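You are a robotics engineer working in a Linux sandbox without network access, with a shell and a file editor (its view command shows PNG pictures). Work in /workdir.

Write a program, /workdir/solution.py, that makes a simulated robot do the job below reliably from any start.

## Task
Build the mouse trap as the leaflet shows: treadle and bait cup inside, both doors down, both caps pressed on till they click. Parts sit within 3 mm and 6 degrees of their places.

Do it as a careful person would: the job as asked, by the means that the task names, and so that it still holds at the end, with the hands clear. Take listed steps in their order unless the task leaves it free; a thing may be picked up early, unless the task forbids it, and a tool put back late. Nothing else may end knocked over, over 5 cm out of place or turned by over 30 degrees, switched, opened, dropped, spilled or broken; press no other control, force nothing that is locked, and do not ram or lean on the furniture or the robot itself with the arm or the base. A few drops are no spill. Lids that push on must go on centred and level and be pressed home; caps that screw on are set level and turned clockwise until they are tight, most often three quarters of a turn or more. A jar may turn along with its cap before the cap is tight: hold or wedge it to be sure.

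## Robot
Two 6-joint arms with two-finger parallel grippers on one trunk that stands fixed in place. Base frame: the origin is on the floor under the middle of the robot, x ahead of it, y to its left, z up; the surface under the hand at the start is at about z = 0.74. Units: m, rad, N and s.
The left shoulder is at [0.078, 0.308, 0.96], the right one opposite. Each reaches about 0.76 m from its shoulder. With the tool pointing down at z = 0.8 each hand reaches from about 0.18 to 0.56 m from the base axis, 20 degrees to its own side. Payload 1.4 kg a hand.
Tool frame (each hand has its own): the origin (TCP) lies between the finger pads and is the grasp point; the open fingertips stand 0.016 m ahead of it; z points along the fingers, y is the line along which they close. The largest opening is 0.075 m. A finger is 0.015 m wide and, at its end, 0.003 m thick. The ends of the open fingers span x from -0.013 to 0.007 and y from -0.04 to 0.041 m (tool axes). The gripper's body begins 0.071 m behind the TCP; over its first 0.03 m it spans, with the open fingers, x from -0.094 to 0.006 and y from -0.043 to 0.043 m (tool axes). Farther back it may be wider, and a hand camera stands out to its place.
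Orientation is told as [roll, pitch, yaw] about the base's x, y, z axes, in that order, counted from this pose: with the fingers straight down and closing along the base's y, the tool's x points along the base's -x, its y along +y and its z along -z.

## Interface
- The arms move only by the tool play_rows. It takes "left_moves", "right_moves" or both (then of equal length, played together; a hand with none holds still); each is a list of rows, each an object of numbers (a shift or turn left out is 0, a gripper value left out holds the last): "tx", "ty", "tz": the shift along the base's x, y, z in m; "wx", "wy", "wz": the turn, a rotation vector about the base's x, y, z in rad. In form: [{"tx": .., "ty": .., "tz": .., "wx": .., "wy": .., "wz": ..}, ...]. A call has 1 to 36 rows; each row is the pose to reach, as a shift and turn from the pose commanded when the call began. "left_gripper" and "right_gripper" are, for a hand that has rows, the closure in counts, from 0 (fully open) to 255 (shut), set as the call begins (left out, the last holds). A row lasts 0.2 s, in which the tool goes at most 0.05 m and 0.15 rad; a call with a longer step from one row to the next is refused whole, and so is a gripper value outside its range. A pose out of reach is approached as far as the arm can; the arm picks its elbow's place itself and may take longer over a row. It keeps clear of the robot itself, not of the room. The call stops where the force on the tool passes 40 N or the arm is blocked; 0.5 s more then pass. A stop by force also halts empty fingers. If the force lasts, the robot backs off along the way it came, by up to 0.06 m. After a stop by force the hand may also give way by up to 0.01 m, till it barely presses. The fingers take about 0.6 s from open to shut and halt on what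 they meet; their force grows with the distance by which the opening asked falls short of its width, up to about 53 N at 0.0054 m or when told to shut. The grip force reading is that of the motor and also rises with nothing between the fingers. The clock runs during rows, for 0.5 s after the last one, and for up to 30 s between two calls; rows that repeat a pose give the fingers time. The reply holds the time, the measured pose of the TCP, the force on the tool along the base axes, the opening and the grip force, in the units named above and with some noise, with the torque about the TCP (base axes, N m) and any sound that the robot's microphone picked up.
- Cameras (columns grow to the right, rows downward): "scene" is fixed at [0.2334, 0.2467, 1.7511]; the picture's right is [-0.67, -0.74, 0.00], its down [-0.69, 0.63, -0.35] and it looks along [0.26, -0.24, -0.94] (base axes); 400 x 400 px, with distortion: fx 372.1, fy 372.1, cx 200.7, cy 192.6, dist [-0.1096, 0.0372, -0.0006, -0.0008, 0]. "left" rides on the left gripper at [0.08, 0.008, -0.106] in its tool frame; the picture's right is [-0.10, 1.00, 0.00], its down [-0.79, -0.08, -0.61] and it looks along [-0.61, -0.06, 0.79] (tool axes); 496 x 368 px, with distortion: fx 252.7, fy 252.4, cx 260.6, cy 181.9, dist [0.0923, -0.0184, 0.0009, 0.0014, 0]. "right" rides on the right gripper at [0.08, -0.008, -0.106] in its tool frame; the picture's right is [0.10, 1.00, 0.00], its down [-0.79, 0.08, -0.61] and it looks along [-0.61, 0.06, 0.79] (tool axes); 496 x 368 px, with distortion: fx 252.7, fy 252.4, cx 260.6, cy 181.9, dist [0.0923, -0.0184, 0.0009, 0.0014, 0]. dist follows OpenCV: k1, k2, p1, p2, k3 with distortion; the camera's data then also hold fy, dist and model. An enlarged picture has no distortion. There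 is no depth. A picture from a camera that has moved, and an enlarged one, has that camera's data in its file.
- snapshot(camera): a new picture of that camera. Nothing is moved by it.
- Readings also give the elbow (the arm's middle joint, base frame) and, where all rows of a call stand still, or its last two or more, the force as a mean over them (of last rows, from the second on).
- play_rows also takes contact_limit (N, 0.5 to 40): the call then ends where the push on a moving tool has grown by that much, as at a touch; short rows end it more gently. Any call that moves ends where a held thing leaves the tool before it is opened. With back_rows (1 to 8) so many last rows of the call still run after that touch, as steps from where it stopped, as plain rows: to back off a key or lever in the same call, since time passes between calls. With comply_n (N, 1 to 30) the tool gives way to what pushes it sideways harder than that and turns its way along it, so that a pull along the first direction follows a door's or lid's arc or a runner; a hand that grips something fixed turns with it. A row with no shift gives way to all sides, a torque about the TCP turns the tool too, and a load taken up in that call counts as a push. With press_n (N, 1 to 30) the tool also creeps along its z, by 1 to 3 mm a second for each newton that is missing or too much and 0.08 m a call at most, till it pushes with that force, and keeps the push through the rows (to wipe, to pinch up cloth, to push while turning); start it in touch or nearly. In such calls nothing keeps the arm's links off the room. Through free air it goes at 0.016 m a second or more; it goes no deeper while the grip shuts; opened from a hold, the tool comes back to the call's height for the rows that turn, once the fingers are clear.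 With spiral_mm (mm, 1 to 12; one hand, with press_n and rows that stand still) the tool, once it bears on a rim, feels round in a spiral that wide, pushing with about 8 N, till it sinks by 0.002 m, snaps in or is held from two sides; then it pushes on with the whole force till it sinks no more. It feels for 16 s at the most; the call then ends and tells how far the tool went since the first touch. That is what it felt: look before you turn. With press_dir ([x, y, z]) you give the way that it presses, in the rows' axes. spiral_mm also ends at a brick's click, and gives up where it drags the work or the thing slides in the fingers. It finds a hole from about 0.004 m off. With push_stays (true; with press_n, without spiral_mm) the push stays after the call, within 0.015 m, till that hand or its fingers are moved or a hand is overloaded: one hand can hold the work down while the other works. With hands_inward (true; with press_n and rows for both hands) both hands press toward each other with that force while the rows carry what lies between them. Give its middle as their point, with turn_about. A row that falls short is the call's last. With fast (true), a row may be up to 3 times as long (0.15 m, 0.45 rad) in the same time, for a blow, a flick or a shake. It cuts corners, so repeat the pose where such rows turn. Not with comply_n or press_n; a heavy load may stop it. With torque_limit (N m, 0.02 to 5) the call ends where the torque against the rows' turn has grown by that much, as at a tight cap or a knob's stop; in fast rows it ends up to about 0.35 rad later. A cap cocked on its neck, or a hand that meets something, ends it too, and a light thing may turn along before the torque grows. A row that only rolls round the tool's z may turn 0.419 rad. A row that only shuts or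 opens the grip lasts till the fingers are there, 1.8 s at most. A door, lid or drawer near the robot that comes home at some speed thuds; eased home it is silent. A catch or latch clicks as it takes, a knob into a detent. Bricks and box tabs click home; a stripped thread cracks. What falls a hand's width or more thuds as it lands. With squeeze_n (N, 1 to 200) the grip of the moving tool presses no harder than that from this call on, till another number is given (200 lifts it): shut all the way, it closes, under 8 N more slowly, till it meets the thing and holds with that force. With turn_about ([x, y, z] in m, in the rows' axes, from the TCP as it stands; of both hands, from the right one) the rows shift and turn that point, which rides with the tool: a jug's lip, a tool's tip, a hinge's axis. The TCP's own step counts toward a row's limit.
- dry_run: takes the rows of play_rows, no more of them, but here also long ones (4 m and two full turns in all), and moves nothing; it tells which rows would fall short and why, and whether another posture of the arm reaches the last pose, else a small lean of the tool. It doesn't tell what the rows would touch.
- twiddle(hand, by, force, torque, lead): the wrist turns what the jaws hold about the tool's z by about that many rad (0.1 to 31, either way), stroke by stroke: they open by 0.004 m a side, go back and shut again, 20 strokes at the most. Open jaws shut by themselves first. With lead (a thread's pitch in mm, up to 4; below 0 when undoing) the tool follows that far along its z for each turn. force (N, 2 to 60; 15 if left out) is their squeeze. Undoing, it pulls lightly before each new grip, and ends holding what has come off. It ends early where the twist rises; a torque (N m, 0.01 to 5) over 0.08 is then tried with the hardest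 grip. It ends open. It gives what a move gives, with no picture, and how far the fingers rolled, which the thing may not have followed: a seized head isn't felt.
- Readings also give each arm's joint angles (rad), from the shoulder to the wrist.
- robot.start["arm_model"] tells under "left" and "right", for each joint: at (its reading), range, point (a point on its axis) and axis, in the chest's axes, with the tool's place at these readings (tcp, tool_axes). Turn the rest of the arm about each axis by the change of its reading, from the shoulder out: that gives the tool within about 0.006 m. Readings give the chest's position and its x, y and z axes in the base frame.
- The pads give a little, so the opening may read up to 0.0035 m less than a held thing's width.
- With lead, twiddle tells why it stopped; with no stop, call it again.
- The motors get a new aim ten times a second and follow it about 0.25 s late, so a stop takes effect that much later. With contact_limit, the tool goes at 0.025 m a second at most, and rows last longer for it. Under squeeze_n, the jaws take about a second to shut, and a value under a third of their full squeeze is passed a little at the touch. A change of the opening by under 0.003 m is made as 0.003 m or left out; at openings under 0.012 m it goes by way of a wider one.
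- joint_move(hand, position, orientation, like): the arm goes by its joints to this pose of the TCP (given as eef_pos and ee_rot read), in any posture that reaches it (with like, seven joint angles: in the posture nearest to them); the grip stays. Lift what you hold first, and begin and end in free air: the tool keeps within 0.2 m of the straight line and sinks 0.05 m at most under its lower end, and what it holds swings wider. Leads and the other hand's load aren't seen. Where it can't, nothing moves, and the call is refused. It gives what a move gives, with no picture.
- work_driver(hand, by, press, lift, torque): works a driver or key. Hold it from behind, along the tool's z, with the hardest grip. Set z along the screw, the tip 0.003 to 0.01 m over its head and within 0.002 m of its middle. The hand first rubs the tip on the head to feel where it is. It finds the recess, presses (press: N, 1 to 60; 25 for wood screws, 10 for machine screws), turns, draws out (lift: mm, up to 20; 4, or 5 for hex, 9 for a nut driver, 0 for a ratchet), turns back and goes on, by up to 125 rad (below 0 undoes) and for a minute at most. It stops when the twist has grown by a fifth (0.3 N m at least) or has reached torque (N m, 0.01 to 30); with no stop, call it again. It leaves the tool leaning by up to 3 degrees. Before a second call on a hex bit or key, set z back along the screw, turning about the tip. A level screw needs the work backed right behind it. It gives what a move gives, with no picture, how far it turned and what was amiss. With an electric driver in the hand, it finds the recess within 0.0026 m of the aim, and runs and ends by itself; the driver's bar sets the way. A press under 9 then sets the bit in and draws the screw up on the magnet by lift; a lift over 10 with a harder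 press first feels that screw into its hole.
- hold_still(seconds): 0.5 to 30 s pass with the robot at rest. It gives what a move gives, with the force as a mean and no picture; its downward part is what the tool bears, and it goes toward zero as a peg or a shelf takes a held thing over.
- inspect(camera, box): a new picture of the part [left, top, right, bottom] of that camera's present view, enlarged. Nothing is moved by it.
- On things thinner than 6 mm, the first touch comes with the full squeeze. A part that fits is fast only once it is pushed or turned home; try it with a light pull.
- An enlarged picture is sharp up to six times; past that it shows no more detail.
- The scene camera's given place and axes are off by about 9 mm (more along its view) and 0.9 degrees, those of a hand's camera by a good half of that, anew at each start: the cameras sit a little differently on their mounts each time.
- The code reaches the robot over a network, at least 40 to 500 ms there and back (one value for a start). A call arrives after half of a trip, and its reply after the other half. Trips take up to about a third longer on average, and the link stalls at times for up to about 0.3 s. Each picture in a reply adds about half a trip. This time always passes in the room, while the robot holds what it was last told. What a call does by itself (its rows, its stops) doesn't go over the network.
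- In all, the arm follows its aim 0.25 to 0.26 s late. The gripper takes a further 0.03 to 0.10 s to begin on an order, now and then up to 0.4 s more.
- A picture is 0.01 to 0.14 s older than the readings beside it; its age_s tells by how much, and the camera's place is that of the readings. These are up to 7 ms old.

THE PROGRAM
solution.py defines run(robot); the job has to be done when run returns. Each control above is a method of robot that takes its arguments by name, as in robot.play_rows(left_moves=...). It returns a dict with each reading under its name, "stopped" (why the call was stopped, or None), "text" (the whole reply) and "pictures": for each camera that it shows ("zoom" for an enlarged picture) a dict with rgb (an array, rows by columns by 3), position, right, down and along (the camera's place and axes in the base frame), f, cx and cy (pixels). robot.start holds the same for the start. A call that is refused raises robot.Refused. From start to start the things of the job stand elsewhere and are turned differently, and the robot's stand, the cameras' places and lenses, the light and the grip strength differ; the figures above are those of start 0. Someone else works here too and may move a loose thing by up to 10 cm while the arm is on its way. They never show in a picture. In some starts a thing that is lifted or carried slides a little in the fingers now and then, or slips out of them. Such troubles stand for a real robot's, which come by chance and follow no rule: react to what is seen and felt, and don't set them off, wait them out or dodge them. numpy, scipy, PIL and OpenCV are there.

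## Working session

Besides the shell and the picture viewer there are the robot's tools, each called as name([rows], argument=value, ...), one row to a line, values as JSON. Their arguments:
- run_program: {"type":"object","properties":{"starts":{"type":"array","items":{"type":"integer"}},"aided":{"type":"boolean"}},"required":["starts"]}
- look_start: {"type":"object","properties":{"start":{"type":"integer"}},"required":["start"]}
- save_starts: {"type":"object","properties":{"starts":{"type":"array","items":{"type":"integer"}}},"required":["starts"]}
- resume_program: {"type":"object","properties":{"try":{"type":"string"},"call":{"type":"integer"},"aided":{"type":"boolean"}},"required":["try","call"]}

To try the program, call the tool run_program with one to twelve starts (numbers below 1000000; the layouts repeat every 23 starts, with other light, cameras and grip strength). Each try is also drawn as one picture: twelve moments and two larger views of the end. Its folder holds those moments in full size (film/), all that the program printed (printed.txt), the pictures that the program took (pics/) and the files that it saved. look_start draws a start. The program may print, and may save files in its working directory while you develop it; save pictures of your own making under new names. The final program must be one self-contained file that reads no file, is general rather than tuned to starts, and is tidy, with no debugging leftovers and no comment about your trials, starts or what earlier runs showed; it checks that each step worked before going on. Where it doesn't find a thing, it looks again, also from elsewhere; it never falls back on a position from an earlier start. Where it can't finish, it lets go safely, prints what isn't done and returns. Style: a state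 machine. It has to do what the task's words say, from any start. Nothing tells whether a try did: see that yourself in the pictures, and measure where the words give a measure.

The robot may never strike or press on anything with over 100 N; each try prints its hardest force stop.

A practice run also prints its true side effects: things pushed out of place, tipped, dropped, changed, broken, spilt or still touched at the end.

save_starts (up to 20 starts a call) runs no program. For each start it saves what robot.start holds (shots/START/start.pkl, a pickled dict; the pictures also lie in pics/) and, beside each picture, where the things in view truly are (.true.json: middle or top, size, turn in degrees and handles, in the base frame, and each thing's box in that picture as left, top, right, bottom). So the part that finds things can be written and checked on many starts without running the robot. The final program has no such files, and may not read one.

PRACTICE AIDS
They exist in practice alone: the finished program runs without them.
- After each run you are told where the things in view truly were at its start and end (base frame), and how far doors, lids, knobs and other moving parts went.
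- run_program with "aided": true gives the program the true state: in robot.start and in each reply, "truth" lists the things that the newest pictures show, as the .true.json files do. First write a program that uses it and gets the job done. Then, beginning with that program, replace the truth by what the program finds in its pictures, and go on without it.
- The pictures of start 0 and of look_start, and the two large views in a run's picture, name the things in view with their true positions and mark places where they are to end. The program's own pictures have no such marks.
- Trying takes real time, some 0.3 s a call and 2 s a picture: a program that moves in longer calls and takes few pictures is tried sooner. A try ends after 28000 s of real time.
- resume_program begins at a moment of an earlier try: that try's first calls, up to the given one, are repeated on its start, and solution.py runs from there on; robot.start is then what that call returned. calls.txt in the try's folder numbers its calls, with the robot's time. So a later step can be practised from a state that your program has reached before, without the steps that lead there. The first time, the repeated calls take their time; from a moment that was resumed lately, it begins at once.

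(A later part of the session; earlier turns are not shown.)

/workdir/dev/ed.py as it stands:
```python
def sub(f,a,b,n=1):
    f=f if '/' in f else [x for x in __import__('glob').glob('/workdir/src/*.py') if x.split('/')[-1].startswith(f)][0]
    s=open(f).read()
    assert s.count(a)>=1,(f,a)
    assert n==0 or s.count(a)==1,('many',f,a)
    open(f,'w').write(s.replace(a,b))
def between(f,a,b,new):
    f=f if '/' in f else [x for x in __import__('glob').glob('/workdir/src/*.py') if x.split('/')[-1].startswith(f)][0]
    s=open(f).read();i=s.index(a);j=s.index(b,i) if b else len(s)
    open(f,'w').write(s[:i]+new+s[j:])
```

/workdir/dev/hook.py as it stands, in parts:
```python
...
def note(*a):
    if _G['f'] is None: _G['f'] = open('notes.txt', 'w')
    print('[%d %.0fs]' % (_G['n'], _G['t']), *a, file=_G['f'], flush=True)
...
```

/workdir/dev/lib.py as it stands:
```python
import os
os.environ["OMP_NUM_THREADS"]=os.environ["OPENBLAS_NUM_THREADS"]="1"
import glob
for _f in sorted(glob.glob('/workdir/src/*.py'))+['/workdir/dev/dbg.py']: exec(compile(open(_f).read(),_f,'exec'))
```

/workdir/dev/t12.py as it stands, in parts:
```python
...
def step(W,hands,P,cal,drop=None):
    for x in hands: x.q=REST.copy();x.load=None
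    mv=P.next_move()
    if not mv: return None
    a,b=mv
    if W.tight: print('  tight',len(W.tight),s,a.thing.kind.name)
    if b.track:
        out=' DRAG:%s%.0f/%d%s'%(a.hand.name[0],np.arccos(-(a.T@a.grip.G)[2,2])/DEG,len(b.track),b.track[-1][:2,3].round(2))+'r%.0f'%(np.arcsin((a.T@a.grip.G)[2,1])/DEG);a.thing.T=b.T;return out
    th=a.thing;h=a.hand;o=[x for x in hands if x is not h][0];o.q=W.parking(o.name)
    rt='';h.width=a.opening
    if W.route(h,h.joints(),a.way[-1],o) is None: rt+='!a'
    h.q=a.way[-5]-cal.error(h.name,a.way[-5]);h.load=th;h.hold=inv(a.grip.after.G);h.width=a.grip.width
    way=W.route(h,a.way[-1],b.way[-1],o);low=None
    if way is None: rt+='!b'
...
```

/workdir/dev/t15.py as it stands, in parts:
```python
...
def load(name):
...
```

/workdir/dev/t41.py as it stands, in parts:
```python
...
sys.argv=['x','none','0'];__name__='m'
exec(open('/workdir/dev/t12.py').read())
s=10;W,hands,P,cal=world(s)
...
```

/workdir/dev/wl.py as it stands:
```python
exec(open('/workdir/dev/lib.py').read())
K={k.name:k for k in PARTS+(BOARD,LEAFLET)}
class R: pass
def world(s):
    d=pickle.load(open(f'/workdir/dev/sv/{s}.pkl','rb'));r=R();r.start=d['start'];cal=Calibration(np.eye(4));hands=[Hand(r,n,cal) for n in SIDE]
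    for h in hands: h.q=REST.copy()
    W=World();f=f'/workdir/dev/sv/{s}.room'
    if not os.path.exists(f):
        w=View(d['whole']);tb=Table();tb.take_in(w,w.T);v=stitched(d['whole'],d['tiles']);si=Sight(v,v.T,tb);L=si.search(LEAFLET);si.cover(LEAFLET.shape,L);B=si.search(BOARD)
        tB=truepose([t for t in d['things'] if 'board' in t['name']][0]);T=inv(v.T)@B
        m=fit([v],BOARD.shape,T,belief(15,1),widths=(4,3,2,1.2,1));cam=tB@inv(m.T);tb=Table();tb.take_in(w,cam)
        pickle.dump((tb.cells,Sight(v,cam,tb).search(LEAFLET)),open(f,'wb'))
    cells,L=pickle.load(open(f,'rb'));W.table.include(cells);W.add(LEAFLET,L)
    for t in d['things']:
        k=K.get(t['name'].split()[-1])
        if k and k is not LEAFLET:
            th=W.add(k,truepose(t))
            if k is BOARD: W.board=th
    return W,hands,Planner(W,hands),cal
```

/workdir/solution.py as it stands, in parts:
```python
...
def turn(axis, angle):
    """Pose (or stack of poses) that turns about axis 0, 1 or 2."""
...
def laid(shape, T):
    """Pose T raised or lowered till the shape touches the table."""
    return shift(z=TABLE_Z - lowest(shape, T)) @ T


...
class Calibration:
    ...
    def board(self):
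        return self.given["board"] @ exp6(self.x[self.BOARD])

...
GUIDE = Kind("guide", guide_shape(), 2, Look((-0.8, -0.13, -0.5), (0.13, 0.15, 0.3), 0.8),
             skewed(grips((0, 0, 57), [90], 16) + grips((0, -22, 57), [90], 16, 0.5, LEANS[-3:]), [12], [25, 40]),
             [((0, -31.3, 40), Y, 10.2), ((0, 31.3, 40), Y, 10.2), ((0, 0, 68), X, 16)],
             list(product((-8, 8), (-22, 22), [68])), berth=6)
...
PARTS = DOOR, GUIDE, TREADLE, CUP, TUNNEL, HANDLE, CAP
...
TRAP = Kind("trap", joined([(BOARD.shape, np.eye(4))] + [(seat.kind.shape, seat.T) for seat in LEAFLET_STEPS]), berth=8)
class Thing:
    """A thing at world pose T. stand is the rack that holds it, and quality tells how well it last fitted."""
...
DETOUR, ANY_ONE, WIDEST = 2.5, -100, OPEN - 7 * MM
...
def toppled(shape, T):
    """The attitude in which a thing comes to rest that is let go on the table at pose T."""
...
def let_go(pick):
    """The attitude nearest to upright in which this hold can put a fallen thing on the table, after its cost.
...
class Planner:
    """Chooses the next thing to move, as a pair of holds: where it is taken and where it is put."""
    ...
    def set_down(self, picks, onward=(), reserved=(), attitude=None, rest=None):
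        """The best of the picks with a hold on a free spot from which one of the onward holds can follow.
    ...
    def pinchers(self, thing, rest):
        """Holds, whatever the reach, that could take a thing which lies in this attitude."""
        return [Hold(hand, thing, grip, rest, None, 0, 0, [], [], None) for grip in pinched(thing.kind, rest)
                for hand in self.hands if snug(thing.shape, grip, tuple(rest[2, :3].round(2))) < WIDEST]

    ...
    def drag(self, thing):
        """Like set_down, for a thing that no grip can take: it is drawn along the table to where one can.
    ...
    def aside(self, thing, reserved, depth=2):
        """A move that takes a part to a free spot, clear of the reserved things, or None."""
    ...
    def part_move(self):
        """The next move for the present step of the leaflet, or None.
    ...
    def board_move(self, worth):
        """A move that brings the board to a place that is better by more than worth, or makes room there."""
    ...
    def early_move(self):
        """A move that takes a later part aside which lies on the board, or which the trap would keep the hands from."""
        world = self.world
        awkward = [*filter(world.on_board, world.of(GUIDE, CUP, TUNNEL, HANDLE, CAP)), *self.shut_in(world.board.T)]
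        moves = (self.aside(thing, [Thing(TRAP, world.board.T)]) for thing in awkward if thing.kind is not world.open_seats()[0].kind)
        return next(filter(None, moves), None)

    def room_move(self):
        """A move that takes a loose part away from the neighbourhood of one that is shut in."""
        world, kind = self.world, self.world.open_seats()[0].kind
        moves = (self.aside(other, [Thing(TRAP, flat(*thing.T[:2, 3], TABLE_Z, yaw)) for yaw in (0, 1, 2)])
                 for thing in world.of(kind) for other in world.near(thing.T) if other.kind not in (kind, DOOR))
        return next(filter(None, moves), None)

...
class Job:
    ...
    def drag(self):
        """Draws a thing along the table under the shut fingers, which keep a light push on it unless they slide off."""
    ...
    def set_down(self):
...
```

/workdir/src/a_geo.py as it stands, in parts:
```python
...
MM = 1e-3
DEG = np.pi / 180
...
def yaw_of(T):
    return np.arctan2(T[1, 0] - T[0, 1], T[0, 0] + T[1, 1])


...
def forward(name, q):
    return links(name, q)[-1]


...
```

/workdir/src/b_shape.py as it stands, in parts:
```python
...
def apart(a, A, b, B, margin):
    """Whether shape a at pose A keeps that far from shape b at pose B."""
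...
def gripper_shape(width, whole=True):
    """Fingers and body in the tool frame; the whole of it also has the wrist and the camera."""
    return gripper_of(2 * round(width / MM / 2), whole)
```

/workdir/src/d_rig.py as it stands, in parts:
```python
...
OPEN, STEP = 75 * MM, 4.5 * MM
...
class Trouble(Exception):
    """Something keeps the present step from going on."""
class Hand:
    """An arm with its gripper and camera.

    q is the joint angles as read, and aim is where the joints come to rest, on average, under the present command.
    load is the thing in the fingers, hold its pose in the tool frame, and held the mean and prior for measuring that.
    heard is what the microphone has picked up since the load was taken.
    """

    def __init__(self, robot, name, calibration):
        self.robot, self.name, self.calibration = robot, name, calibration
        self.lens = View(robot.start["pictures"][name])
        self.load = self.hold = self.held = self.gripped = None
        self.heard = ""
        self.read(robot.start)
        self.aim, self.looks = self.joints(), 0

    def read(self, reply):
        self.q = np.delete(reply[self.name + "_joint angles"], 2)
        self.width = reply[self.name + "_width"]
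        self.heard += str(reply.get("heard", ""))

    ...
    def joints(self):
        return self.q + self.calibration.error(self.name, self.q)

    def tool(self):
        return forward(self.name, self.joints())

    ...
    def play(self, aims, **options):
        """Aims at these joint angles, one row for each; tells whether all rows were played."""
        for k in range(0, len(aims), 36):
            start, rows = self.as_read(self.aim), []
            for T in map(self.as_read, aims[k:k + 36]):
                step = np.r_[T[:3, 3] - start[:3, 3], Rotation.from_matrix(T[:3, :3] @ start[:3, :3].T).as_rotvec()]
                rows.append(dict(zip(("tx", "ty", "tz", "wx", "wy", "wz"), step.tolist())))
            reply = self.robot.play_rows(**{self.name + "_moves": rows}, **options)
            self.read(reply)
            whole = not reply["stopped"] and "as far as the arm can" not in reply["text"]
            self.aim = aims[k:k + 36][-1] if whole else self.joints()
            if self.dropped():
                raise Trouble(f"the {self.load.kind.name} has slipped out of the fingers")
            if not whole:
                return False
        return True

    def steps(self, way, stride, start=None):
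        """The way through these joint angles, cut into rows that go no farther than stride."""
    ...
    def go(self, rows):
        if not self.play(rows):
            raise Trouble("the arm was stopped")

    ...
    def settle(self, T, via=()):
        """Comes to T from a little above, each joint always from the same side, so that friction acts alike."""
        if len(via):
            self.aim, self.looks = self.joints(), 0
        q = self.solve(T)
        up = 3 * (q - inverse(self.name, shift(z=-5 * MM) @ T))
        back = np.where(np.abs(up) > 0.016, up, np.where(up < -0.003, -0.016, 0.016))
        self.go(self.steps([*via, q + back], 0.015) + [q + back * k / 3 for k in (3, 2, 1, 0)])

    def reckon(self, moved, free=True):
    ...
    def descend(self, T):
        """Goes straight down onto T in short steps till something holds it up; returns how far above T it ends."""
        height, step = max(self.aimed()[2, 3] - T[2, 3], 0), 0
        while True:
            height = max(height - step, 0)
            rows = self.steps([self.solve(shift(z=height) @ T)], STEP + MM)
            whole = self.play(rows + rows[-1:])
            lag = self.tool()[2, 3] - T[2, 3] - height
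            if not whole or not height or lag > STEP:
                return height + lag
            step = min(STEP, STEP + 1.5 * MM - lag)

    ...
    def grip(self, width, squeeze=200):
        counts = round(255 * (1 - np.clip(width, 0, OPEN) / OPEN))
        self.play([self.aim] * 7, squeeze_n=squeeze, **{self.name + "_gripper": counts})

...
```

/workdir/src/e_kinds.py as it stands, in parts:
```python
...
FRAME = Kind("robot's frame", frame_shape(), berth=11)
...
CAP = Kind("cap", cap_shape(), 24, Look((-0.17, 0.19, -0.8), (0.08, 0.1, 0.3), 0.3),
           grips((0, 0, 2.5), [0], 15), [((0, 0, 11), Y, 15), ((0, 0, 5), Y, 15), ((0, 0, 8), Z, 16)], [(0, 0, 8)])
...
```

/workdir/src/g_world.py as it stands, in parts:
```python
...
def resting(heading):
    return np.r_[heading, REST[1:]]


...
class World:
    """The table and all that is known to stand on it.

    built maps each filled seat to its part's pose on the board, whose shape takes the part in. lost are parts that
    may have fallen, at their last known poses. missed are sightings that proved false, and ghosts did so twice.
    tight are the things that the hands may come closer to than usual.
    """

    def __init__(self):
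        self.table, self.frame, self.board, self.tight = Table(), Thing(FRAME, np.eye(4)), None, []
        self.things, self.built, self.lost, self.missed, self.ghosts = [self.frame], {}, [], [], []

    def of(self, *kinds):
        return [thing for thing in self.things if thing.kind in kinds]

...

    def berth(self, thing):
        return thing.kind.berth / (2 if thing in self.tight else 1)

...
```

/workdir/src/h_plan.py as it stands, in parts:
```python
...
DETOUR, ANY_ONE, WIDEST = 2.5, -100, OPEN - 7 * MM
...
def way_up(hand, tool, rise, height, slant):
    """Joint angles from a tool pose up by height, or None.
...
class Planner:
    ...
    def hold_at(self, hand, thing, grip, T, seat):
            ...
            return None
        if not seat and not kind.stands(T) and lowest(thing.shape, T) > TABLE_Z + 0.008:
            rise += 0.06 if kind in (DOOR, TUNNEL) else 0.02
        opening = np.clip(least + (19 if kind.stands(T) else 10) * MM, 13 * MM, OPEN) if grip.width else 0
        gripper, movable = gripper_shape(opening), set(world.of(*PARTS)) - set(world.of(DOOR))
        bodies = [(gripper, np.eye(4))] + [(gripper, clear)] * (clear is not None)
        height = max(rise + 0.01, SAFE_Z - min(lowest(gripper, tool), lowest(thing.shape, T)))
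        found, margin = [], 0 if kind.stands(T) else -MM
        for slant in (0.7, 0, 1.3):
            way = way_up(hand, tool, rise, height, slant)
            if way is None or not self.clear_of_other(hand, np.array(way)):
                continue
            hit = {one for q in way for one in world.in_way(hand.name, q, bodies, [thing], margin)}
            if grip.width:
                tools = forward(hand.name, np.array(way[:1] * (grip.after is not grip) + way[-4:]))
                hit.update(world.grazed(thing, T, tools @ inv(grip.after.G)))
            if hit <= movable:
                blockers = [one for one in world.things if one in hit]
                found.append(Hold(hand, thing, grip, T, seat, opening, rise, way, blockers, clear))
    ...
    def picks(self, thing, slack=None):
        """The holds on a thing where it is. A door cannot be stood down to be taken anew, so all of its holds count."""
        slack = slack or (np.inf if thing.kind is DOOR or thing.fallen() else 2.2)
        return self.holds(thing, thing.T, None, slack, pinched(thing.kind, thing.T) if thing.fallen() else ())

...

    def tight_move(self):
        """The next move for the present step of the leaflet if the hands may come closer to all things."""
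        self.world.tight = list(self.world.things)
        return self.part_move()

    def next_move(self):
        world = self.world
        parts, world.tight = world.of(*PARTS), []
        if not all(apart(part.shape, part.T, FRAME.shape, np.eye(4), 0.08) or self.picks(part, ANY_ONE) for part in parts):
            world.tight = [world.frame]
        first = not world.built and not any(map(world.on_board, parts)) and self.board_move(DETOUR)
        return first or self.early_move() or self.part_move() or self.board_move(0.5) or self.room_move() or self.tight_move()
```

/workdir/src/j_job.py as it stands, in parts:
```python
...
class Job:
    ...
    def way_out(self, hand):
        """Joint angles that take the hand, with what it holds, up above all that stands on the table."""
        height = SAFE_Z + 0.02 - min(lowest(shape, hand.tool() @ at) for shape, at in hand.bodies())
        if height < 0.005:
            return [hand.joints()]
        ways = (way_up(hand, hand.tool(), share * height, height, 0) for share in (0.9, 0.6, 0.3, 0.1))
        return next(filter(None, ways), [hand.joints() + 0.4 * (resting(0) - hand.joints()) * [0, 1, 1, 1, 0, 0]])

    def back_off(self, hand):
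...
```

```bash
cd /workdir/dev; sed -n 461,500p ../runs/018_start33/notes.txt | cut -c1-260; cat ../runs/018_start33/printed.txt | tail -5; grep -n "FRAME = \|def frame_shape" -A3 ../runs/018_start33/solution.py | cut -c1-140
```

```text
[601 772s] MOVE cap right lean 36 w15 cost 1.2 1.5 [ 0.1696 -0.2677] -> seat
[601 772s] APPROACH cpu 105
[602 778s]  grip 34.0 -> 34.7
[605 782s]  loose #181 q0.89 n61 d(-0.25 -0.09 0.12 | -0.03 0.03 0.00) sd(0.3 0.2 1.3|0.5 0.5 0.5)  truth[-6.3  2.4  0.1] yaw-0
[605 782s] GRASP cpu 106
[606 784s] EXTRA {'right hand out of reach, approached as far as the arm can': "row 8 (row 8: the arm would meet the robot's body; short by 0.004 m and 0.0 rad)"}
[606 784s]  settle (3.96 -1.02 19.95 | 0.32 0.68 -0.17) looks 0
[607 784s]  loose #182 q0.93 n55 d(0.89 0.57 0.04 | 0.08 0.33 0.00) sd(0.1 0.2 1.1|0.5 0.5 0.5)  truth[-5.4  2.9  0. ] yaw-0
[608 786s] EXTRA {'right hand out of reach, approached as far as the arm can': "row 1 (row 1: the arm would meet the robot's body; short by 0.01 m and 0.017 rad)"}
[608 786s]  settle (2.96 -1.56 19.93 | 0.39 0.35 -0.12) looks 1
[609 786s]  loose #183 q0.96 n55 d(0.08 0.00 0.09 | 0.11 0.23 -0.00) sd(0.1 0.1 1.1|0.5 0.5 0.5)  truth[-5.3  2.9  0.1] yaw-0
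[610 787s] EXTRA {'right hand out of reach, approached as far as the arm can': "row 1 (row 1: the arm would meet the robot's body; short by 0.009 m and 0.017 rad)"}
[610 787s]  settle (2.91 -1.55 19.87 | 0.41 0.45 -0.10) looks 1
[611 787s]  loose #184 q0.95 n55 d(0.01 -0.02 0.10 | 0.07 0.30 0.00) sd(0.1 0.1 1.1|0.5 0.5 0.5)  truth[-5.3  2.9  0.1] yaw-0
[612 788s] EXTRA {'right hand out of reach, approached as far as the arm can': "row 1 (row 1: the arm would meet the robot's body; short by 0.01 m and 0.017 rad)"}
[612 788s]  settle (2.88 -1.54 19.87 | 0.38 0.38 -0.13) looks 1
[613 788s]  loose #185 q0.94 n55 d(0.03 -0.00 0.05 | 0.07 0.27 0.00) sd(0.1 0.2 1.1|0.5 0.5 0.5)  truth[-5.3  2.9  0.1] yaw-0
[614 789s] EXTRA {'right hand out of reach, approached as far as the arm can': "row 1 (row 1: the arm would meet the robot's body; short by 0.004 m and 0.017 rad)"}
[617 792s] EXTRA {'the right forearm leant on something, up to 5 N': ''}
[618 793s] EXTRA {'the right forearm leant on something, up to 9 N': ''}
[624 799s]  descend -0.6 (2.53 -0.46 -0.64 | 0.40 0.43 0.09) lags [-1.6, -4.7, -2.6, -2.0, -1.0, -1.9, -1.9, -0.6] F [1.0, -0.2, 2.9]
[625 802s]  grip 0.0 -> 13.5
[625 802s] LIFT cpu 106
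[627 805s]  held #186 q0.98 n42 d(-0.24 0.07 0.02 | 0.18 0.43 -0.01) sd(0.1 0.2 0.8|0.7 0.5 0.8) w13.5  truth[-6.1  0.8  0.3] yaw-0
[627 805s] CARRY cpu 107
[629 810s]  board #187 q0.49 n678 d(-0.61 4.43 0.25 | 0.48 -0.02 -0.20) sd(0.1 0.1 0.1|0.1 0.1 0.1) chi28  truth[-4.5 -1.1 -0.1] yaw3
[630 810s]  held #188 q0.97 n42 d(0.09 0.01 0.05 | 0.04 -0.00 -0.00) sd(0.1 0.2 0.4|0.7 0.3 0.8) w13.5  truth[-5.8  1.6 -1.3] yaw-1
[631 814s]  settle (0.35 0.06 1.86 | 0.12 -0.25 0.38) looks 0
[633 814s]  held #189 q0.97 n42 d(0.06 0.01 -0.01 | 0.02 0.04 -0.00) sd(0.1 0.2 0.4|0.7 0.3 0.8) w13.5  truth[-5.5  0.8 -1.3] yaw-1
[633 814s]  board #190 q0.50 n1024 d(-0.31 2.20 0.46 | 0.28 -0.10 -0.13) sd(0.1 0.0 0.1|0.1 0.1 0.0) chi13  truth[-3.9 -2.   0.3] yaw2
[633 814s]   off (1.85 0.65 29.59 | -0.43 -0.49 -0.10) side 2.04 up 29.58 F [0.1, 0.1, 0.4]
[633 814s] LINE_UP cpu 109
[634 817s]  settle (0.87 -1.47 -0.40 | 0.19 0.18 -0.17) looks 1
[636 817s]  held #191 q0.97 n41 d(0.07 0.05 -0.00 | 0.14 0.04 -0.01) sd(0.1 0.2 0.4|0.7 0.3 0.8) w13.5  truth[-5.   0.8 -1. ] yaw-0
[636 817s]  board #192 q0.47 n901 d(0.38 1.20 0.33 | -0.05 -0.35 0.19) sd(0.1 0.0 0.1|0.1 0.1 0.0) chi12  truth[-3.6 -2.   0.2] yaw3
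[636 817s]   off (1.48 0.24 13.30 | -0.23 0.41 0.02) side 1.48 up 13.30 F [-1.2, 0.0, 0.3]
[637 820s]  settle (-0.15 1.15 -1.61 | -0.00 0.25 -0.02) looks 2
[639 820s]  held #193 q0.97 n41 d(0.06 0.07 -0.00 | 0.16 0.06 -0.01) sd(0.1 0.2 0.4|0.7 0.3 0.8) w13.5  truth[-6.1  1.4 -1.4] yaw-0
[639 820s]  board #194 q0.49 n842 d(0.01 2.33 0.11 | 0.21 -0.09 -0.18) sd(0.1 0.0 0.1|0.1 0.1 0.0) chi20  truth[-4.4 -1.  -0. ] yaw2
[639 820s]   off (-0.25 0.24 11.92 | 0.24 0.02 0.39) side 0.31 up 11.92 F [-0.8, 0.2, -0.1]
press: the board is not seen
Not built in: cap
calls 652 cpu 114
446:def frame_shape():
447-    """The robot's cross bar, its mast and the feet of its arms, in the base frame."""
448-    s = Shape()
449-    s.box((-80, 161), (-435, 435), (797, 861), weight=0)
--
1016:FRAME = Kind("robot's frame", frame_shape())
1017-RACK = Kind("door rack", rack_shape())
1018-LEAFLET = Kind("leaflet", leaflet_shape(), 1, 1, Look((-0.2, 0.22, 0.6), (0.06, 0.1, 0.25), 0, slice(1)), berth=15)
1019-BOARD = Kind("board", board_shape(), 1, 1, Look((-0.08, -0.03, 0.44), (0.06, 0.09, 0.15), 0.5, slice(1)),
```

```bash
cd /workdir/dev; cat > e1.py <<'E'
from ed import *
sub('d_rig','''    heard is what the microphone has picked up since the load was taken.
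''','''    heard is what the microphone has picked up since the load was taken.
    cramped tells that the last move fell short only because the arm keeps clear of the robot's body.
''')
sub('d_rig','''        self.heard = ""
        self.read''','''        self.heard, self.cramped = "", False
        self.read''')
sub('d_rig','''            self.aim = aims[k:k + 36][-1] if whole else self.joints()
''','''            self.cramped = not reply["stopped"] and "meet the robot's body" in reply["text"]
            self.aim = aims[k:k + 36][-1] if whole else self.joints()
''')
sub('d_rig','''        self.go(self.steps([*via, q + back], 0.015) + [q + back * k / 3 for k in (3, 2, 1, 0)])
''','''        if not self.play(self.steps([*via, q + back], 0.015) + [q + back * k / 3 for k in (3, 2, 1, 0)]):
            if not self.cramped or not (self.play(self.steps([q], STEP)) or self.cramped):
                raise Trouble("the arm was stopped")
''')
sub('d_rig','''            if not whole or not height or lag > STEP:
''','''            if not (whole or self.cramped) or not height or lag > STEP:
''')
sub('h_plan','''        for slant in (0.7, 0, 1.3):
            way = way_up(hand, tool, rise, height, slant)
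''','''        by_frame = not seat and world.by_frame(thing.shape, T)
        for rise, slant in [(rise, 0.7), (rise, 0), (rise, 1.3)] + [(rise / 2, 1.3)] * by_frame:
            way = way_up(hand, tool, rise, height, slant)
''')
sub('h_plan','''        if not all(apart(part.shape, part.T, FRAME.shape, np.eye(4), 0.08) or self.picks(part, ANY_ONE) for part in parts):
''','''        if any(world.by_frame(part.shape, part.T) and not self.picks(part, ANY_ONE) for part in parts):
''')
sub('g_world','''    def berth(self, thing):''','''    def by_frame(self, shape, T, distance=0.07):
        return not apart(shape, T, self.frame.shape, self.frame.T, distance)

    def berth(self, thing):''')
sub('j_job','''        ways = (way_up(hand, hand.tool(), share * height, height, 0) for share in (0.9, 0.6, 0.3, 0.1))
        return next(filter(None, ways), [hand.joints() + 0.4 * (resting(0) - hand.joints()) * [0, 1, 1, 1, 0, 0]])
''','''        for slant, share in product((0, 1.3), (0.9, 0.6, 0.3, 0.1)):
            way = way_up(hand, hand.tool(), share * height, height, slant)
            if way and not any(self.world.by_frame(gripper_shape(hand.width), forward(hand.name, q), 6 * MM) for q in way[2:]):
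                return way
        return [hand.joints() + 0.4 * (resting(0) - hand.joints()) * [0, 1, 1, 1, 0, 0]]
''')
E
PYTHONPATH=. python e1.py; cat > t36.py <<'E'
exec(open('/workdir/dev/wl.py').read())
W,hands,P,cal=world(10)
cap=min(W.of(CAP),key=lambda t:t.T[0,3]);h=hands[1]
for tight in [],[W.frame]:
  W.tight=tight
  for x in 0.175,0.172,0.17,0.168,0.166,0.164,0.162:
    cap.T[0,3]=x;print(len(tight),x,[('%.0f'%(np.arcsin(p.grip.G[0,2])/DEG),round(yaw_of(p.T)/DEG),p.rise) for p in P.picks(cap)])
E
python t36.py; grep -n "'text'\|\"text\"" hook.py trace.py | head -5; python - <<'E'
import pickle
f=open('/workdir/runs/018_start33/log.pks','rb')
for n in range(607): name,k,r=pickle.load(f)
print(r['stopped'],r['text'][:400])
E
```

```text
0 0.175 [('-36', 15, 0.0125)]
0 0.172 [('-36', 0, 0.0125)]
0 0.17 [('-36', 0, 0.0125)]
0 0.168 [('-36', 0, 0.0125)]
0 0.166 [('-36', 0, 0.0125)]
0 0.164 []
0 0.162 []
1 0.175 [('-15', -15, 0.0125), ('-36', 15, 0.025)]
1 0.172 [('-36', 15, 0.025)]
1 0.17 [('-36', 15, 0.0125)]
1 0.168 [('-36', 15, 0.0125)]
1 0.166 [('-36', 15, 0.0125)]
1 0.164 [('-36', 15, 0.0125)]
1 0.162 [('-36', 0, 0.0125)]
hook.py:23:            extra = {a: b for a, b in r.items() if not a.startswith(('left_', 'right_', 'chest', 'stop', 'time', 'text', 'pictures', 'truth')) and 'times; it has' not in a and 'joints allow' not in a and a != 'taken' and 'head pan' not in a}
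None time: 784.5
left_eef_pos: [0.1925, 0.415, 1.0052]
left_ee_rot: [0.012, -0.314, 0.681]
left_ft_force: [-0.4, -0.4, 0.6]
left_wrist_torque: [-0.01, -0.02, 0.0]
left_width: 0.0261
left_finger_force: 0.1
left_joint angles: [-0.707, -0.487, 0.0, 2.082, 1.232, 1.574, -0.024]
left_elbow: [-0.019, 0.233, 1.1928]
right_eef_pos: [0.1779, -0.2701, 0.8012]
right_ee_rot: [0.042, 0.633, 0.068]
right_ft_force: [
```

```bash
cd /workdir/dev; cat > e1.py <<'E'
from ed import *
sub('g_world','''    tight are the things that the hands may come closer to than usual.
''','''    tight tells that the hands may come closer to things than usual.
''')
sub('g_world','None, []\n        self.things,','None, False\n        self.things,')
sub('g_world','thing.kind.berth / (2 if thing in self.tight else 1)','thing.kind.berth / (2 if self.tight else 1)')
between('h_plan','    def tight_move(self):',None,'''    def tight_move(self):
        self.world.tight = True
        return self.part_move()

    def next_move(self):
        self.world.tight = False
        first = not self.world.built and not any(map(self.world.on_board, self.world.of(*PARTS))) and self.board_move(DETOUR)
        return first or self.early_move() or self.part_move() or self.board_move(0.5) or self.room_move() or self.tight_move()
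''')
sub('/workdir/dev/t12.py',"len(W.tight),","")
E
PYTHONPATH=. python e1.py; cat > x_up.py <<'E'

# ---- practice only: fetch a cap from beside the frame, lay guides down and stand them up
class _Done(BaseException): pass
_X = dict(n=0, cap=False, rng=np.random.default_rng(5))
def _next(s):
    w = s.world; w.tight = False
    cap = min(w.of(CAP), key=lambda t: t.T[0, 3])
    if cap.T[0, 3] < 0.19 and _X['n'] < 3:
        _X['n'] += 1; _X['cap'] = True
        return s.aside(cap, [Thing(TRAP, w.board.T)])
    fallen = [g for g in w.of(GUIDE) if g.fallen()]
    if fallen:
        mv = s.aside(fallen[0], [Thing(TRAP, w.board.T)])
        if not mv:
            r = s.drag(fallen[0]); mv = r[1] and r[1:]
        if not mv: raise _Done
        note('ATT', mv[1].T[2, :3].round(2), 'clear', mv[1].clear is not None)
        return mv
    _X['n'] += 1
    if _X['n'] > 3: raise _Done
    for g in sorted(w.of(GUIDE), key=lambda t: _X['rng'].random()):
        picks = s.picks(g); sign = _X['rng'].choice([-1, 1])
        for sg in sign, -sign:
            att = laid(g.shape, turn(1, sg * 30 * DEG)); rest = toppled(g.shape, att)
            pin = s.pinchers(g, rest)
            for h in pin: h.cost += let_go(h)[0]
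            c, a, b = s.set_down(picks, sorted(pin, key=lambda h: h.cost), [Thing(TRAP, w.board.T)], att, rest)
            if a and not a.blockers: return a, b
    raise _Done
Planner.next_move = _next
_run3 = run
def run(robot):
    try: _run3(robot)
    except _Done: print('done')
E
cd /workdir; cat src/*.py dev/hook.py dev/trace.py dev/x_up.py > solution.py; grep -n "next_move" dev/trace.py dev/hook.py
```

```text
dev/trace.py:65:_wrap(Planner, 'next_move', _mv)
```

```bash
cd /workdir; sed -i "s/^Planner.next_move = _next/Planner.next_move = _next; _wrap(Planner, 'next_move', _mv)/" dev/x_up.py; cat src/*.py dev/hook.py dev/trace.py dev/x_up.py > solution.py; python -c "import ast;ast.parse(open('solution.py').read())"; sed -n 55,66p dev/trace.py | cut -c1-200; sed -n 1,45p dev/hook.py | cut -c1-160
```

```text
_G['lags'] = []
_wrap(Hand, 'play', lambda s, r, *a, **k: _G['lags'].append(round(float(s.tool()[2, 3] - s.aimed()[2, 3]) / MM, 1)))
_wrap(Hand, 'grip', lambda s, r, w, *a: note(' grip %.1f -> %.1f' % (w / MM, s.width / MM)))
_rd = Hand.read
def _read(s, reply):
    _rd(s, reply); s.force = reply.get(s.name + '_ft_force')
Hand.read = _read
_wrap(Job, 'sight_goal', lambda s, r, **k: note('  off', mmdeg(inv(s.goal) @ s.place.hand.tool() @ s.place.hand.hold), 'side %.2f up %.2f' % tuple(np.array(s.off_goal()) / MM), 'F', s.place.hand.force
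def _mv(s, r):
    if r: note('MOVE', r[0].thing.kind.name, r[0].hand.name, 'lean %.0f' % (np.arccos(-r[0].grip.G[2, 2]) / DEG), 'w%.0f' % (r[0].grip.width / MM), 'cost %.1f %.1f' % (r[0].cost, r[1].cost), r[0].T[:2
_wrap(Planner, 'next_move', _mv)
def _state(name):

# ======================================================== development hook (not part of the final program)
import pickle as _pk, os as _os, time as _tm, traceback as _tb
np.set_printoptions(precision=4, suppress=True, linewidth=200)
class _Rec:
    def __init__(s, robot):
        s._r = robot; s.start = robot.start; s.Refused = robot.Refused; s.n = 0; s.truth = robot.start.get('truth')
        s.f = open('log.pks', 'wb'); s._put('start', {}, robot.start)
    def _put(s, name, k, r):
        if isinstance(r, dict):
            r = dict(r); r['pictures'] = {c: {**p, 'rgb': cv2.imencode('.png', p['rgb'], [cv2.IMWRITE_PNG_COMPRESSION, 1])[1].tobytes()} for c, p in r.get('pict
        _pk.dump((name, k, r), s.f); s.f.flush()
    def __getattr__(s, name):
        def call(**k):
            s.n += 1; _G['n'] = s.n
            try: r = getattr(s._r, name)(**k)
            except s.Refused as e:
                s._put(name, k, 'refused: ' + str(e)); note('REFUSED', name, e); raise
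            s._put(name, k, r)
            if r.get('truth'): s.truth = r['truth']
            if 'time' in r: _G['t'] = r['time']
            if r.get('stopped'): note('STOP', r['stopped'][:110])
            extra = {a: b for a, b in r.items() if not a.startswith(('left_', 'right_', 'chest', 'stop', 'time', 'text', 'pictures', 'truth')) and 'times; it ha
            if extra: note('EXTRA', str(extra)[:300])
            return r
        return call
_G = {'n': 0, 't': 0, 'f': None, 'k': 0}
def note(*a):
    if _G['f'] is None: _G['f'] = open('notes.txt', 'w')
    print('[%d %.0fs]' % (_G['n'], _G['t']), *a, file=_G['f'], flush=True)
def mmdeg(T):
    d = log6(T) if np.ndim(T) == 2 else T
    return '(%.2f %.2f %.2f | %.2f %.2f %.2f)' % (*(d[:3] / MM), *(d[3:] / DEG))
_run = run
def run(robot):
    t0 = _tm.process_time()
    try: _run(robot if isinstance(robot, _Rec) or type(robot).__name__ == "Replay" else _Rec(robot))
    except Exception:
        note(_tb.format_exc()); print(_tb.format_exc()[-600:])
    print('calls', _G['n'], 'cpu %.0f' % (_tm.process_time() - t0))
```

run_program(starts=[10,33,125,105,2,64])

```text
start 10: the program ran to its end; ended at 502 s after 370 calls; force stops 0; side effects: none; picture: runs/037_start10/film.png
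truly, at the start (base frame, m): trap board middle [0.422, -0.182, 0.784], turned 20.0 degrees; trap treadle middle [0.295, -0.086, 0.754], turned 25.0 degrees; bait cup middle [0.491, -0.011, 0.752], turned -111.0 degrees; mesh tunnel middle [0.603, -0.071, 0.77], turned -6.0 degrees; carrying handle middle [0.426, -0.362, 0.759], turned 139.0 degrees; door guide middle [0.653, 0.074, 0.779], turned -149.0 degrees; drop door middle [0.254, -0.397, 0.797], turned -135.0 degrees; door guide middle [0.536, 0.071, 0.779], turned -117.0 degrees; drop door middle [0.214, -0.436, 0.797], turned -135.0 degrees; push cap middle [0.175, -0.27, 0.748], turned -105.0 degrees; push cap middle [0.254, -0.14, 0.748], turned -11.0 degrees; mouse trap leaflet middle [0.632, -0.344, 0.873], turned -135.0 degrees
truly, at the end (base frame, m): trap board middle [0.422, -0.182, 0.784], turned 20.0 degrees; trap treadle middle [0.295, -0.086, 0.754], turned 25.0 degrees; bait cup middle [0.491, -0.011, 0.752], turned -111.0 degrees; mesh tunnel middle [0.603, -0.071, 0.77], turned -6.0 degrees; carrying handle middle [0.426, -0.362, 0.759], turned 139.0 degrees; door guide middle [0.653, 0.074, 0.779], turned -149.0 degrees; drop door middle [0.254, -0.397, 0.797], turned -135.0 degrees; door guide middle [0.358, -0.547, 0.779], turned 30.0 degrees; drop door middle [0.214, -0.436, 0.797], turned -135.0 degrees; push cap middle [0.25, -0.275, 0.748], turned -134.0 degrees; push cap middle [0.254, -0.14, 0.748], turned -11.0 degrees; mouse trap leaflet middle [0.632, -0.344, 0.873], turned -135.0 degrees
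done

start 33: the program ran to its end; ended at 977 s after 731 calls; force stops 0; side effects: none; picture: runs/037_start33/film.png
truly, at the start (base frame, m): trap board middle [0.422, -0.182, 0.784], turned 20.0 degrees; trap treadle middle [0.295, -0.086, 0.754], turned 25.0 degrees; bait cup middle [0.491, -0.011, 0.752], turned -111.0 degrees; mesh tunnel middle [0.603, -0.071, 0.77], turned -6.0 degrees; carrying handle middle [0.426, -0.362, 0.759], turned 139.0 degrees; door guide middle [0.653, 0.074, 0.779], turned -149.0 degrees; drop door middle [0.254, -0.397, 0.797], turned -135.0 degrees; door guide middle [0.536, 0.071, 0.779], turned -117.0 degrees; drop door middle [0.214, -0.436, 0.797], turned -135.0 degrees; push cap middle [0.175, -0.27, 0.748], turned -105.0 degrees; push cap middle [0.254, -0.14, 0.748], turned -11.0 degrees; mouse trap leaflet middle [0.632, -0.344, 0.873], turned -135.0 degrees
truly, at the end (base frame, m): trap board middle [0.422, -0.182, 0.784], turned 20.0 degrees; trap treadle middle [0.295, -0.086, 0.754], turned 25.0 degrees; bait cup middle [0.491, -0.011, 0.752], turned -111.0 degrees; mesh tunnel middle [0.603, -0.071, 0.77], turned -6.0 degrees; carrying handle middle [0.426, -0.362, 0.759], turned 139.0 degrees; door guide middle [0.408, -0.028, 0.779], turned 61.0 degrees; drop door middle [0.254, -0.397, 0.797], turned -135.0 degrees; door guide middle [0.536, 0.071, 0.779], turned -117.0 degrees; drop door middle [0.214, -0.436, 0.797], turned -135.0 degrees; push cap middle [0.222, -0.274, 0.748], turned -135.0 degrees; push cap middle [0.254, -0.14, 0.748], turned -11.0 degrees; mouse trap leaflet middle [0.632, -0.344, 0.873], turned -135.0 degrees
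The guide is nowhere to be seen.
done

start 125: the program ran to its end; ended at 412 s after 271 calls; force stops 0; side effects: none; picture: runs/037_start125/film.png
truly, at the start (base frame, m): trap board middle [0.422, -0.183, 0.784], turned 20.0 degrees; trap treadle middle [0.295, -0.087, 0.754], turned 25.0 degrees; bait cup middle [0.491, -0.011, 0.752], turned -111.0 degrees; mesh tunnel middle [0.603, -0.071, 0.77], turned -6.0 degrees; carrying handle middle [0.426, -0.362, 0.759], turned 139.0 degrees; door guide middle [0.653, 0.074, 0.779], turned -149.0 degrees; drop door middle [0.254, -0.397, 0.797], turned -135.0 degrees; door guide middle [0.536, 0.071, 0.779], turned -117.0 degrees; drop door middle [0.214, -0.436, 0.797], turned -135.0 degrees; push cap middle [0.254, -0.14, 0.748], turned -11.0 degrees; mouse trap leaflet middle [0.631, -0.344, 0.873], turned -135.0 degrees
truly, at the end (base frame, m): trap board middle [0.422, -0.183, 0.784], turned 20.0 degrees; trap treadle middle [0.295, -0.087, 0.754], turned 25.0 degrees; bait cup middle [0.491, -0.011, 0.752], turned -111.0 degrees; mesh tunnel middle [0.603, -0.071, 0.77], turned -6.0 degrees; carrying handle middle [0.426, -0.362, 0.759], turned 139.0 degrees; door guide middle [0.452, -0.239, 0.761], turned -69.0 degrees; drop door middle [0.254, -0.397, 0.797], turned -135.0 degrees; door guide middle [0.536, 0.071, 0.779], turned -117.0 degrees; push cap middle [0.254, -0.14, 0.748], turned -11.0 degrees; mouse trap leaflet middle [0.631, -0.344, 0.873], turned -135.0 degrees
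carry: the guide has slipped out of the fingers
done

start 105: the program ran to its end; ended at 612 s after 411 calls; force stops 0; side effects: none; picture: runs/037_start105/film.png
truly, at the start (base frame, m): trap board middle [0.523, 0.127, 0.784], turned 117.0 degrees; trap treadle middle [0.424, -0.118, 0.754], turned -6.0 degrees; bait cup middle [0.369, 0.182, 0.752], turned 9.0 degrees; mesh tunnel middle [0.624, 0.384, 0.77], turned 74.0 degrees; carrying handle middle [0.364, -0.239, 0.759], turned 44.0 degrees; door guide middle [0.484, 0.38, 0.779], turned -84.0 degrees; drop door middle [0.51, -0.201, 0.797], turned -90.0 degrees; door guide middle [0.353, 0.326, 0.779], turned -101.0 degrees; drop door middle [0.51, -0.257, 0.797], turned -90.0 degrees; push cap middle [0.423, -0.055, 0.748], turned -7.0 degrees; push cap middle [0.593, -0.111, 0.748], turned 66.0 degrees
truly, at the end (base frame, m): trap board middle [0.523, 0.127, 0.784], turned 117.0 degrees; trap treadle middle [0.424, -0.118, 0.754], turned -6.0 degrees; bait cup middle [0.369, 0.182, 0.752], turned 9.0 degrees; mesh tunnel middle [0.624, 0.384, 0.77], turned 74.0 degrees; carrying handle middle [0.364, -0.239, 0.759], turned 44.0 degrees; door guide middle [0.449, 0.507, 0.779], turned 120.0 degrees; drop door middle [0.51, -0.201, 0.797], turned -90.0 degrees; door guide middle [0.421, 0.359, 0.779], turned 89.0 degrees; drop door middle [0.51, -0.257, 0.797], turned -90.0 degrees; push cap middle [0.423, -0.055, 0.748], turned -7.0 degrees; push cap middle [0.593, -0.111, 0.748], turned 66.0 degrees; mouse trap leaflet middle [0.745, 0.062, 0.873], turned -90.0 degrees
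release: the arm was stopped
done

start 2: the program ran to its end; ended at 852 s after 480 calls; force stops 0; side effects: none; picture: runs/037_start2/film.png
truly, at the start (base frame, m): trap board middle [0.494, 0.038, 0.784], turned -93.0 degrees; trap treadle middle [0.37, 0.007, 0.754], turned 54.0 degrees; bait cup middle [0.347, 0.084, 0.752], turned -115.0 degrees; mesh tunnel middle [0.585, 0.397, 0.77], turned -88.0 degrees; carrying handle middle [0.404, -0.149, 0.759], turned -122.0 degrees; door guide middle [0.371, 0.378, 0.779], turned -121.0 degrees; drop door middle [0.56, -0.201, 0.797], turned -90.0 degrees; door guide middle [0.397, 0.21, 0.779], turned -74.0 degrees; drop door middle [0.56, -0.257, 0.797], turned -90.0 degrees; push cap middle [0.498, -0.298, 0.748], turned -141.0 degrees; push cap middle [0.315, -0.056, 0.748], turned 45.0 degrees
truly, at the end (base frame, m): trap board middle [0.494, 0.038, 0.784], turned -93.0 degrees; mesh tunnel middle [0.585, 0.397, 0.77], turned -88.0 degrees; carrying handle middle [0.404, -0.149, 0.759], turned -122.0 degrees; door guide middle [0.437, 0.244, 0.779], turned 90.0 degrees; drop door middle [0.56, -0.201, 0.797], turned -90.0 degrees; door guide middle [0.436, 0.528, 0.779], turned -60.0 degrees; drop door middle [0.56, -0.257, 0.797], turned -90.0 degrees; push cap middle [0.498, -0.298, 0.748], turned -141.0 degrees; push cap middle [0.315, -0.056, 0.748], turned 45.0 degrees; mouse trap leaflet middle [0.786, 0.052, 0.873], turned -91.0 degrees
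done

start 64: the program ran to its end; ended at 973 s after 642 calls; force stops 0; side effects: none; picture: runs/037_start64/film.png
truly, at the start (base frame, m): trap board middle [0.576, -0.159, 0.784], turned 58.0 degrees; trap treadle middle [0.449, -0.041, 0.754], turned -75.0 degrees; bait cup middle [0.408, -0.392, 0.752], turned 106.0 degrees; mesh tunnel middle [0.738, -0.033, 0.77], turned 101.0 degrees; carrying handle middle [0.312, -0.279, 0.759], turned 46.0 degrees; door guide middle [0.611, 0.054, 0.779], turned -117.0 degrees; drop door middle [0.289, -0.432, 0.797], turned -135.0 degrees; door guide middle [0.52, 0.009, 0.779], turned -168.0 degrees; drop door middle [0.25, -0.472, 0.797], turned -135.0 degrees; push cap middle [0.398, -0.316, 0.748], turned 49.0 degrees; push cap middle [0.431, -0.152, 0.748], turned 124.0 degrees; mouse trap leaflet middle [0.66, -0.376, 0.873], turned -134.0 degrees
truly, at the end (base frame, m): trap board middle [0.576, -0.159, 0.784], turned 58.0 degrees; trap treadle middle [0.449, -0.041, 0.754], turned -75.0 degrees; bait cup middle [0.408, -0.392, 0.752], turned 106.0 degrees; mesh tunnel middle [0.738, -0.033, 0.77], turned 101.0 degrees; carrying handle middle [0.312, -0.279, 0.759], turned 46.0 degrees; door guide middle [0.378, -0.091, 0.779], turned 61.0 degrees; drop door middle [0.289, -0.432, 0.797], turned -135.0 degrees; door guide middle [0.5, 0.036, 0.779], turned 90.0 degrees; drop door middle [0.25, -0.472, 0.797], turned -135.0 degrees; push cap middle [0.398, -0.316, 0.748], turned 49.0 degrees; push cap middle [0.431, -0.152, 0.748], turned 124.0 degrees
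grasp: the fingers do not get down to the guide
set_down: the guide has slipped out of the fingers
done
```

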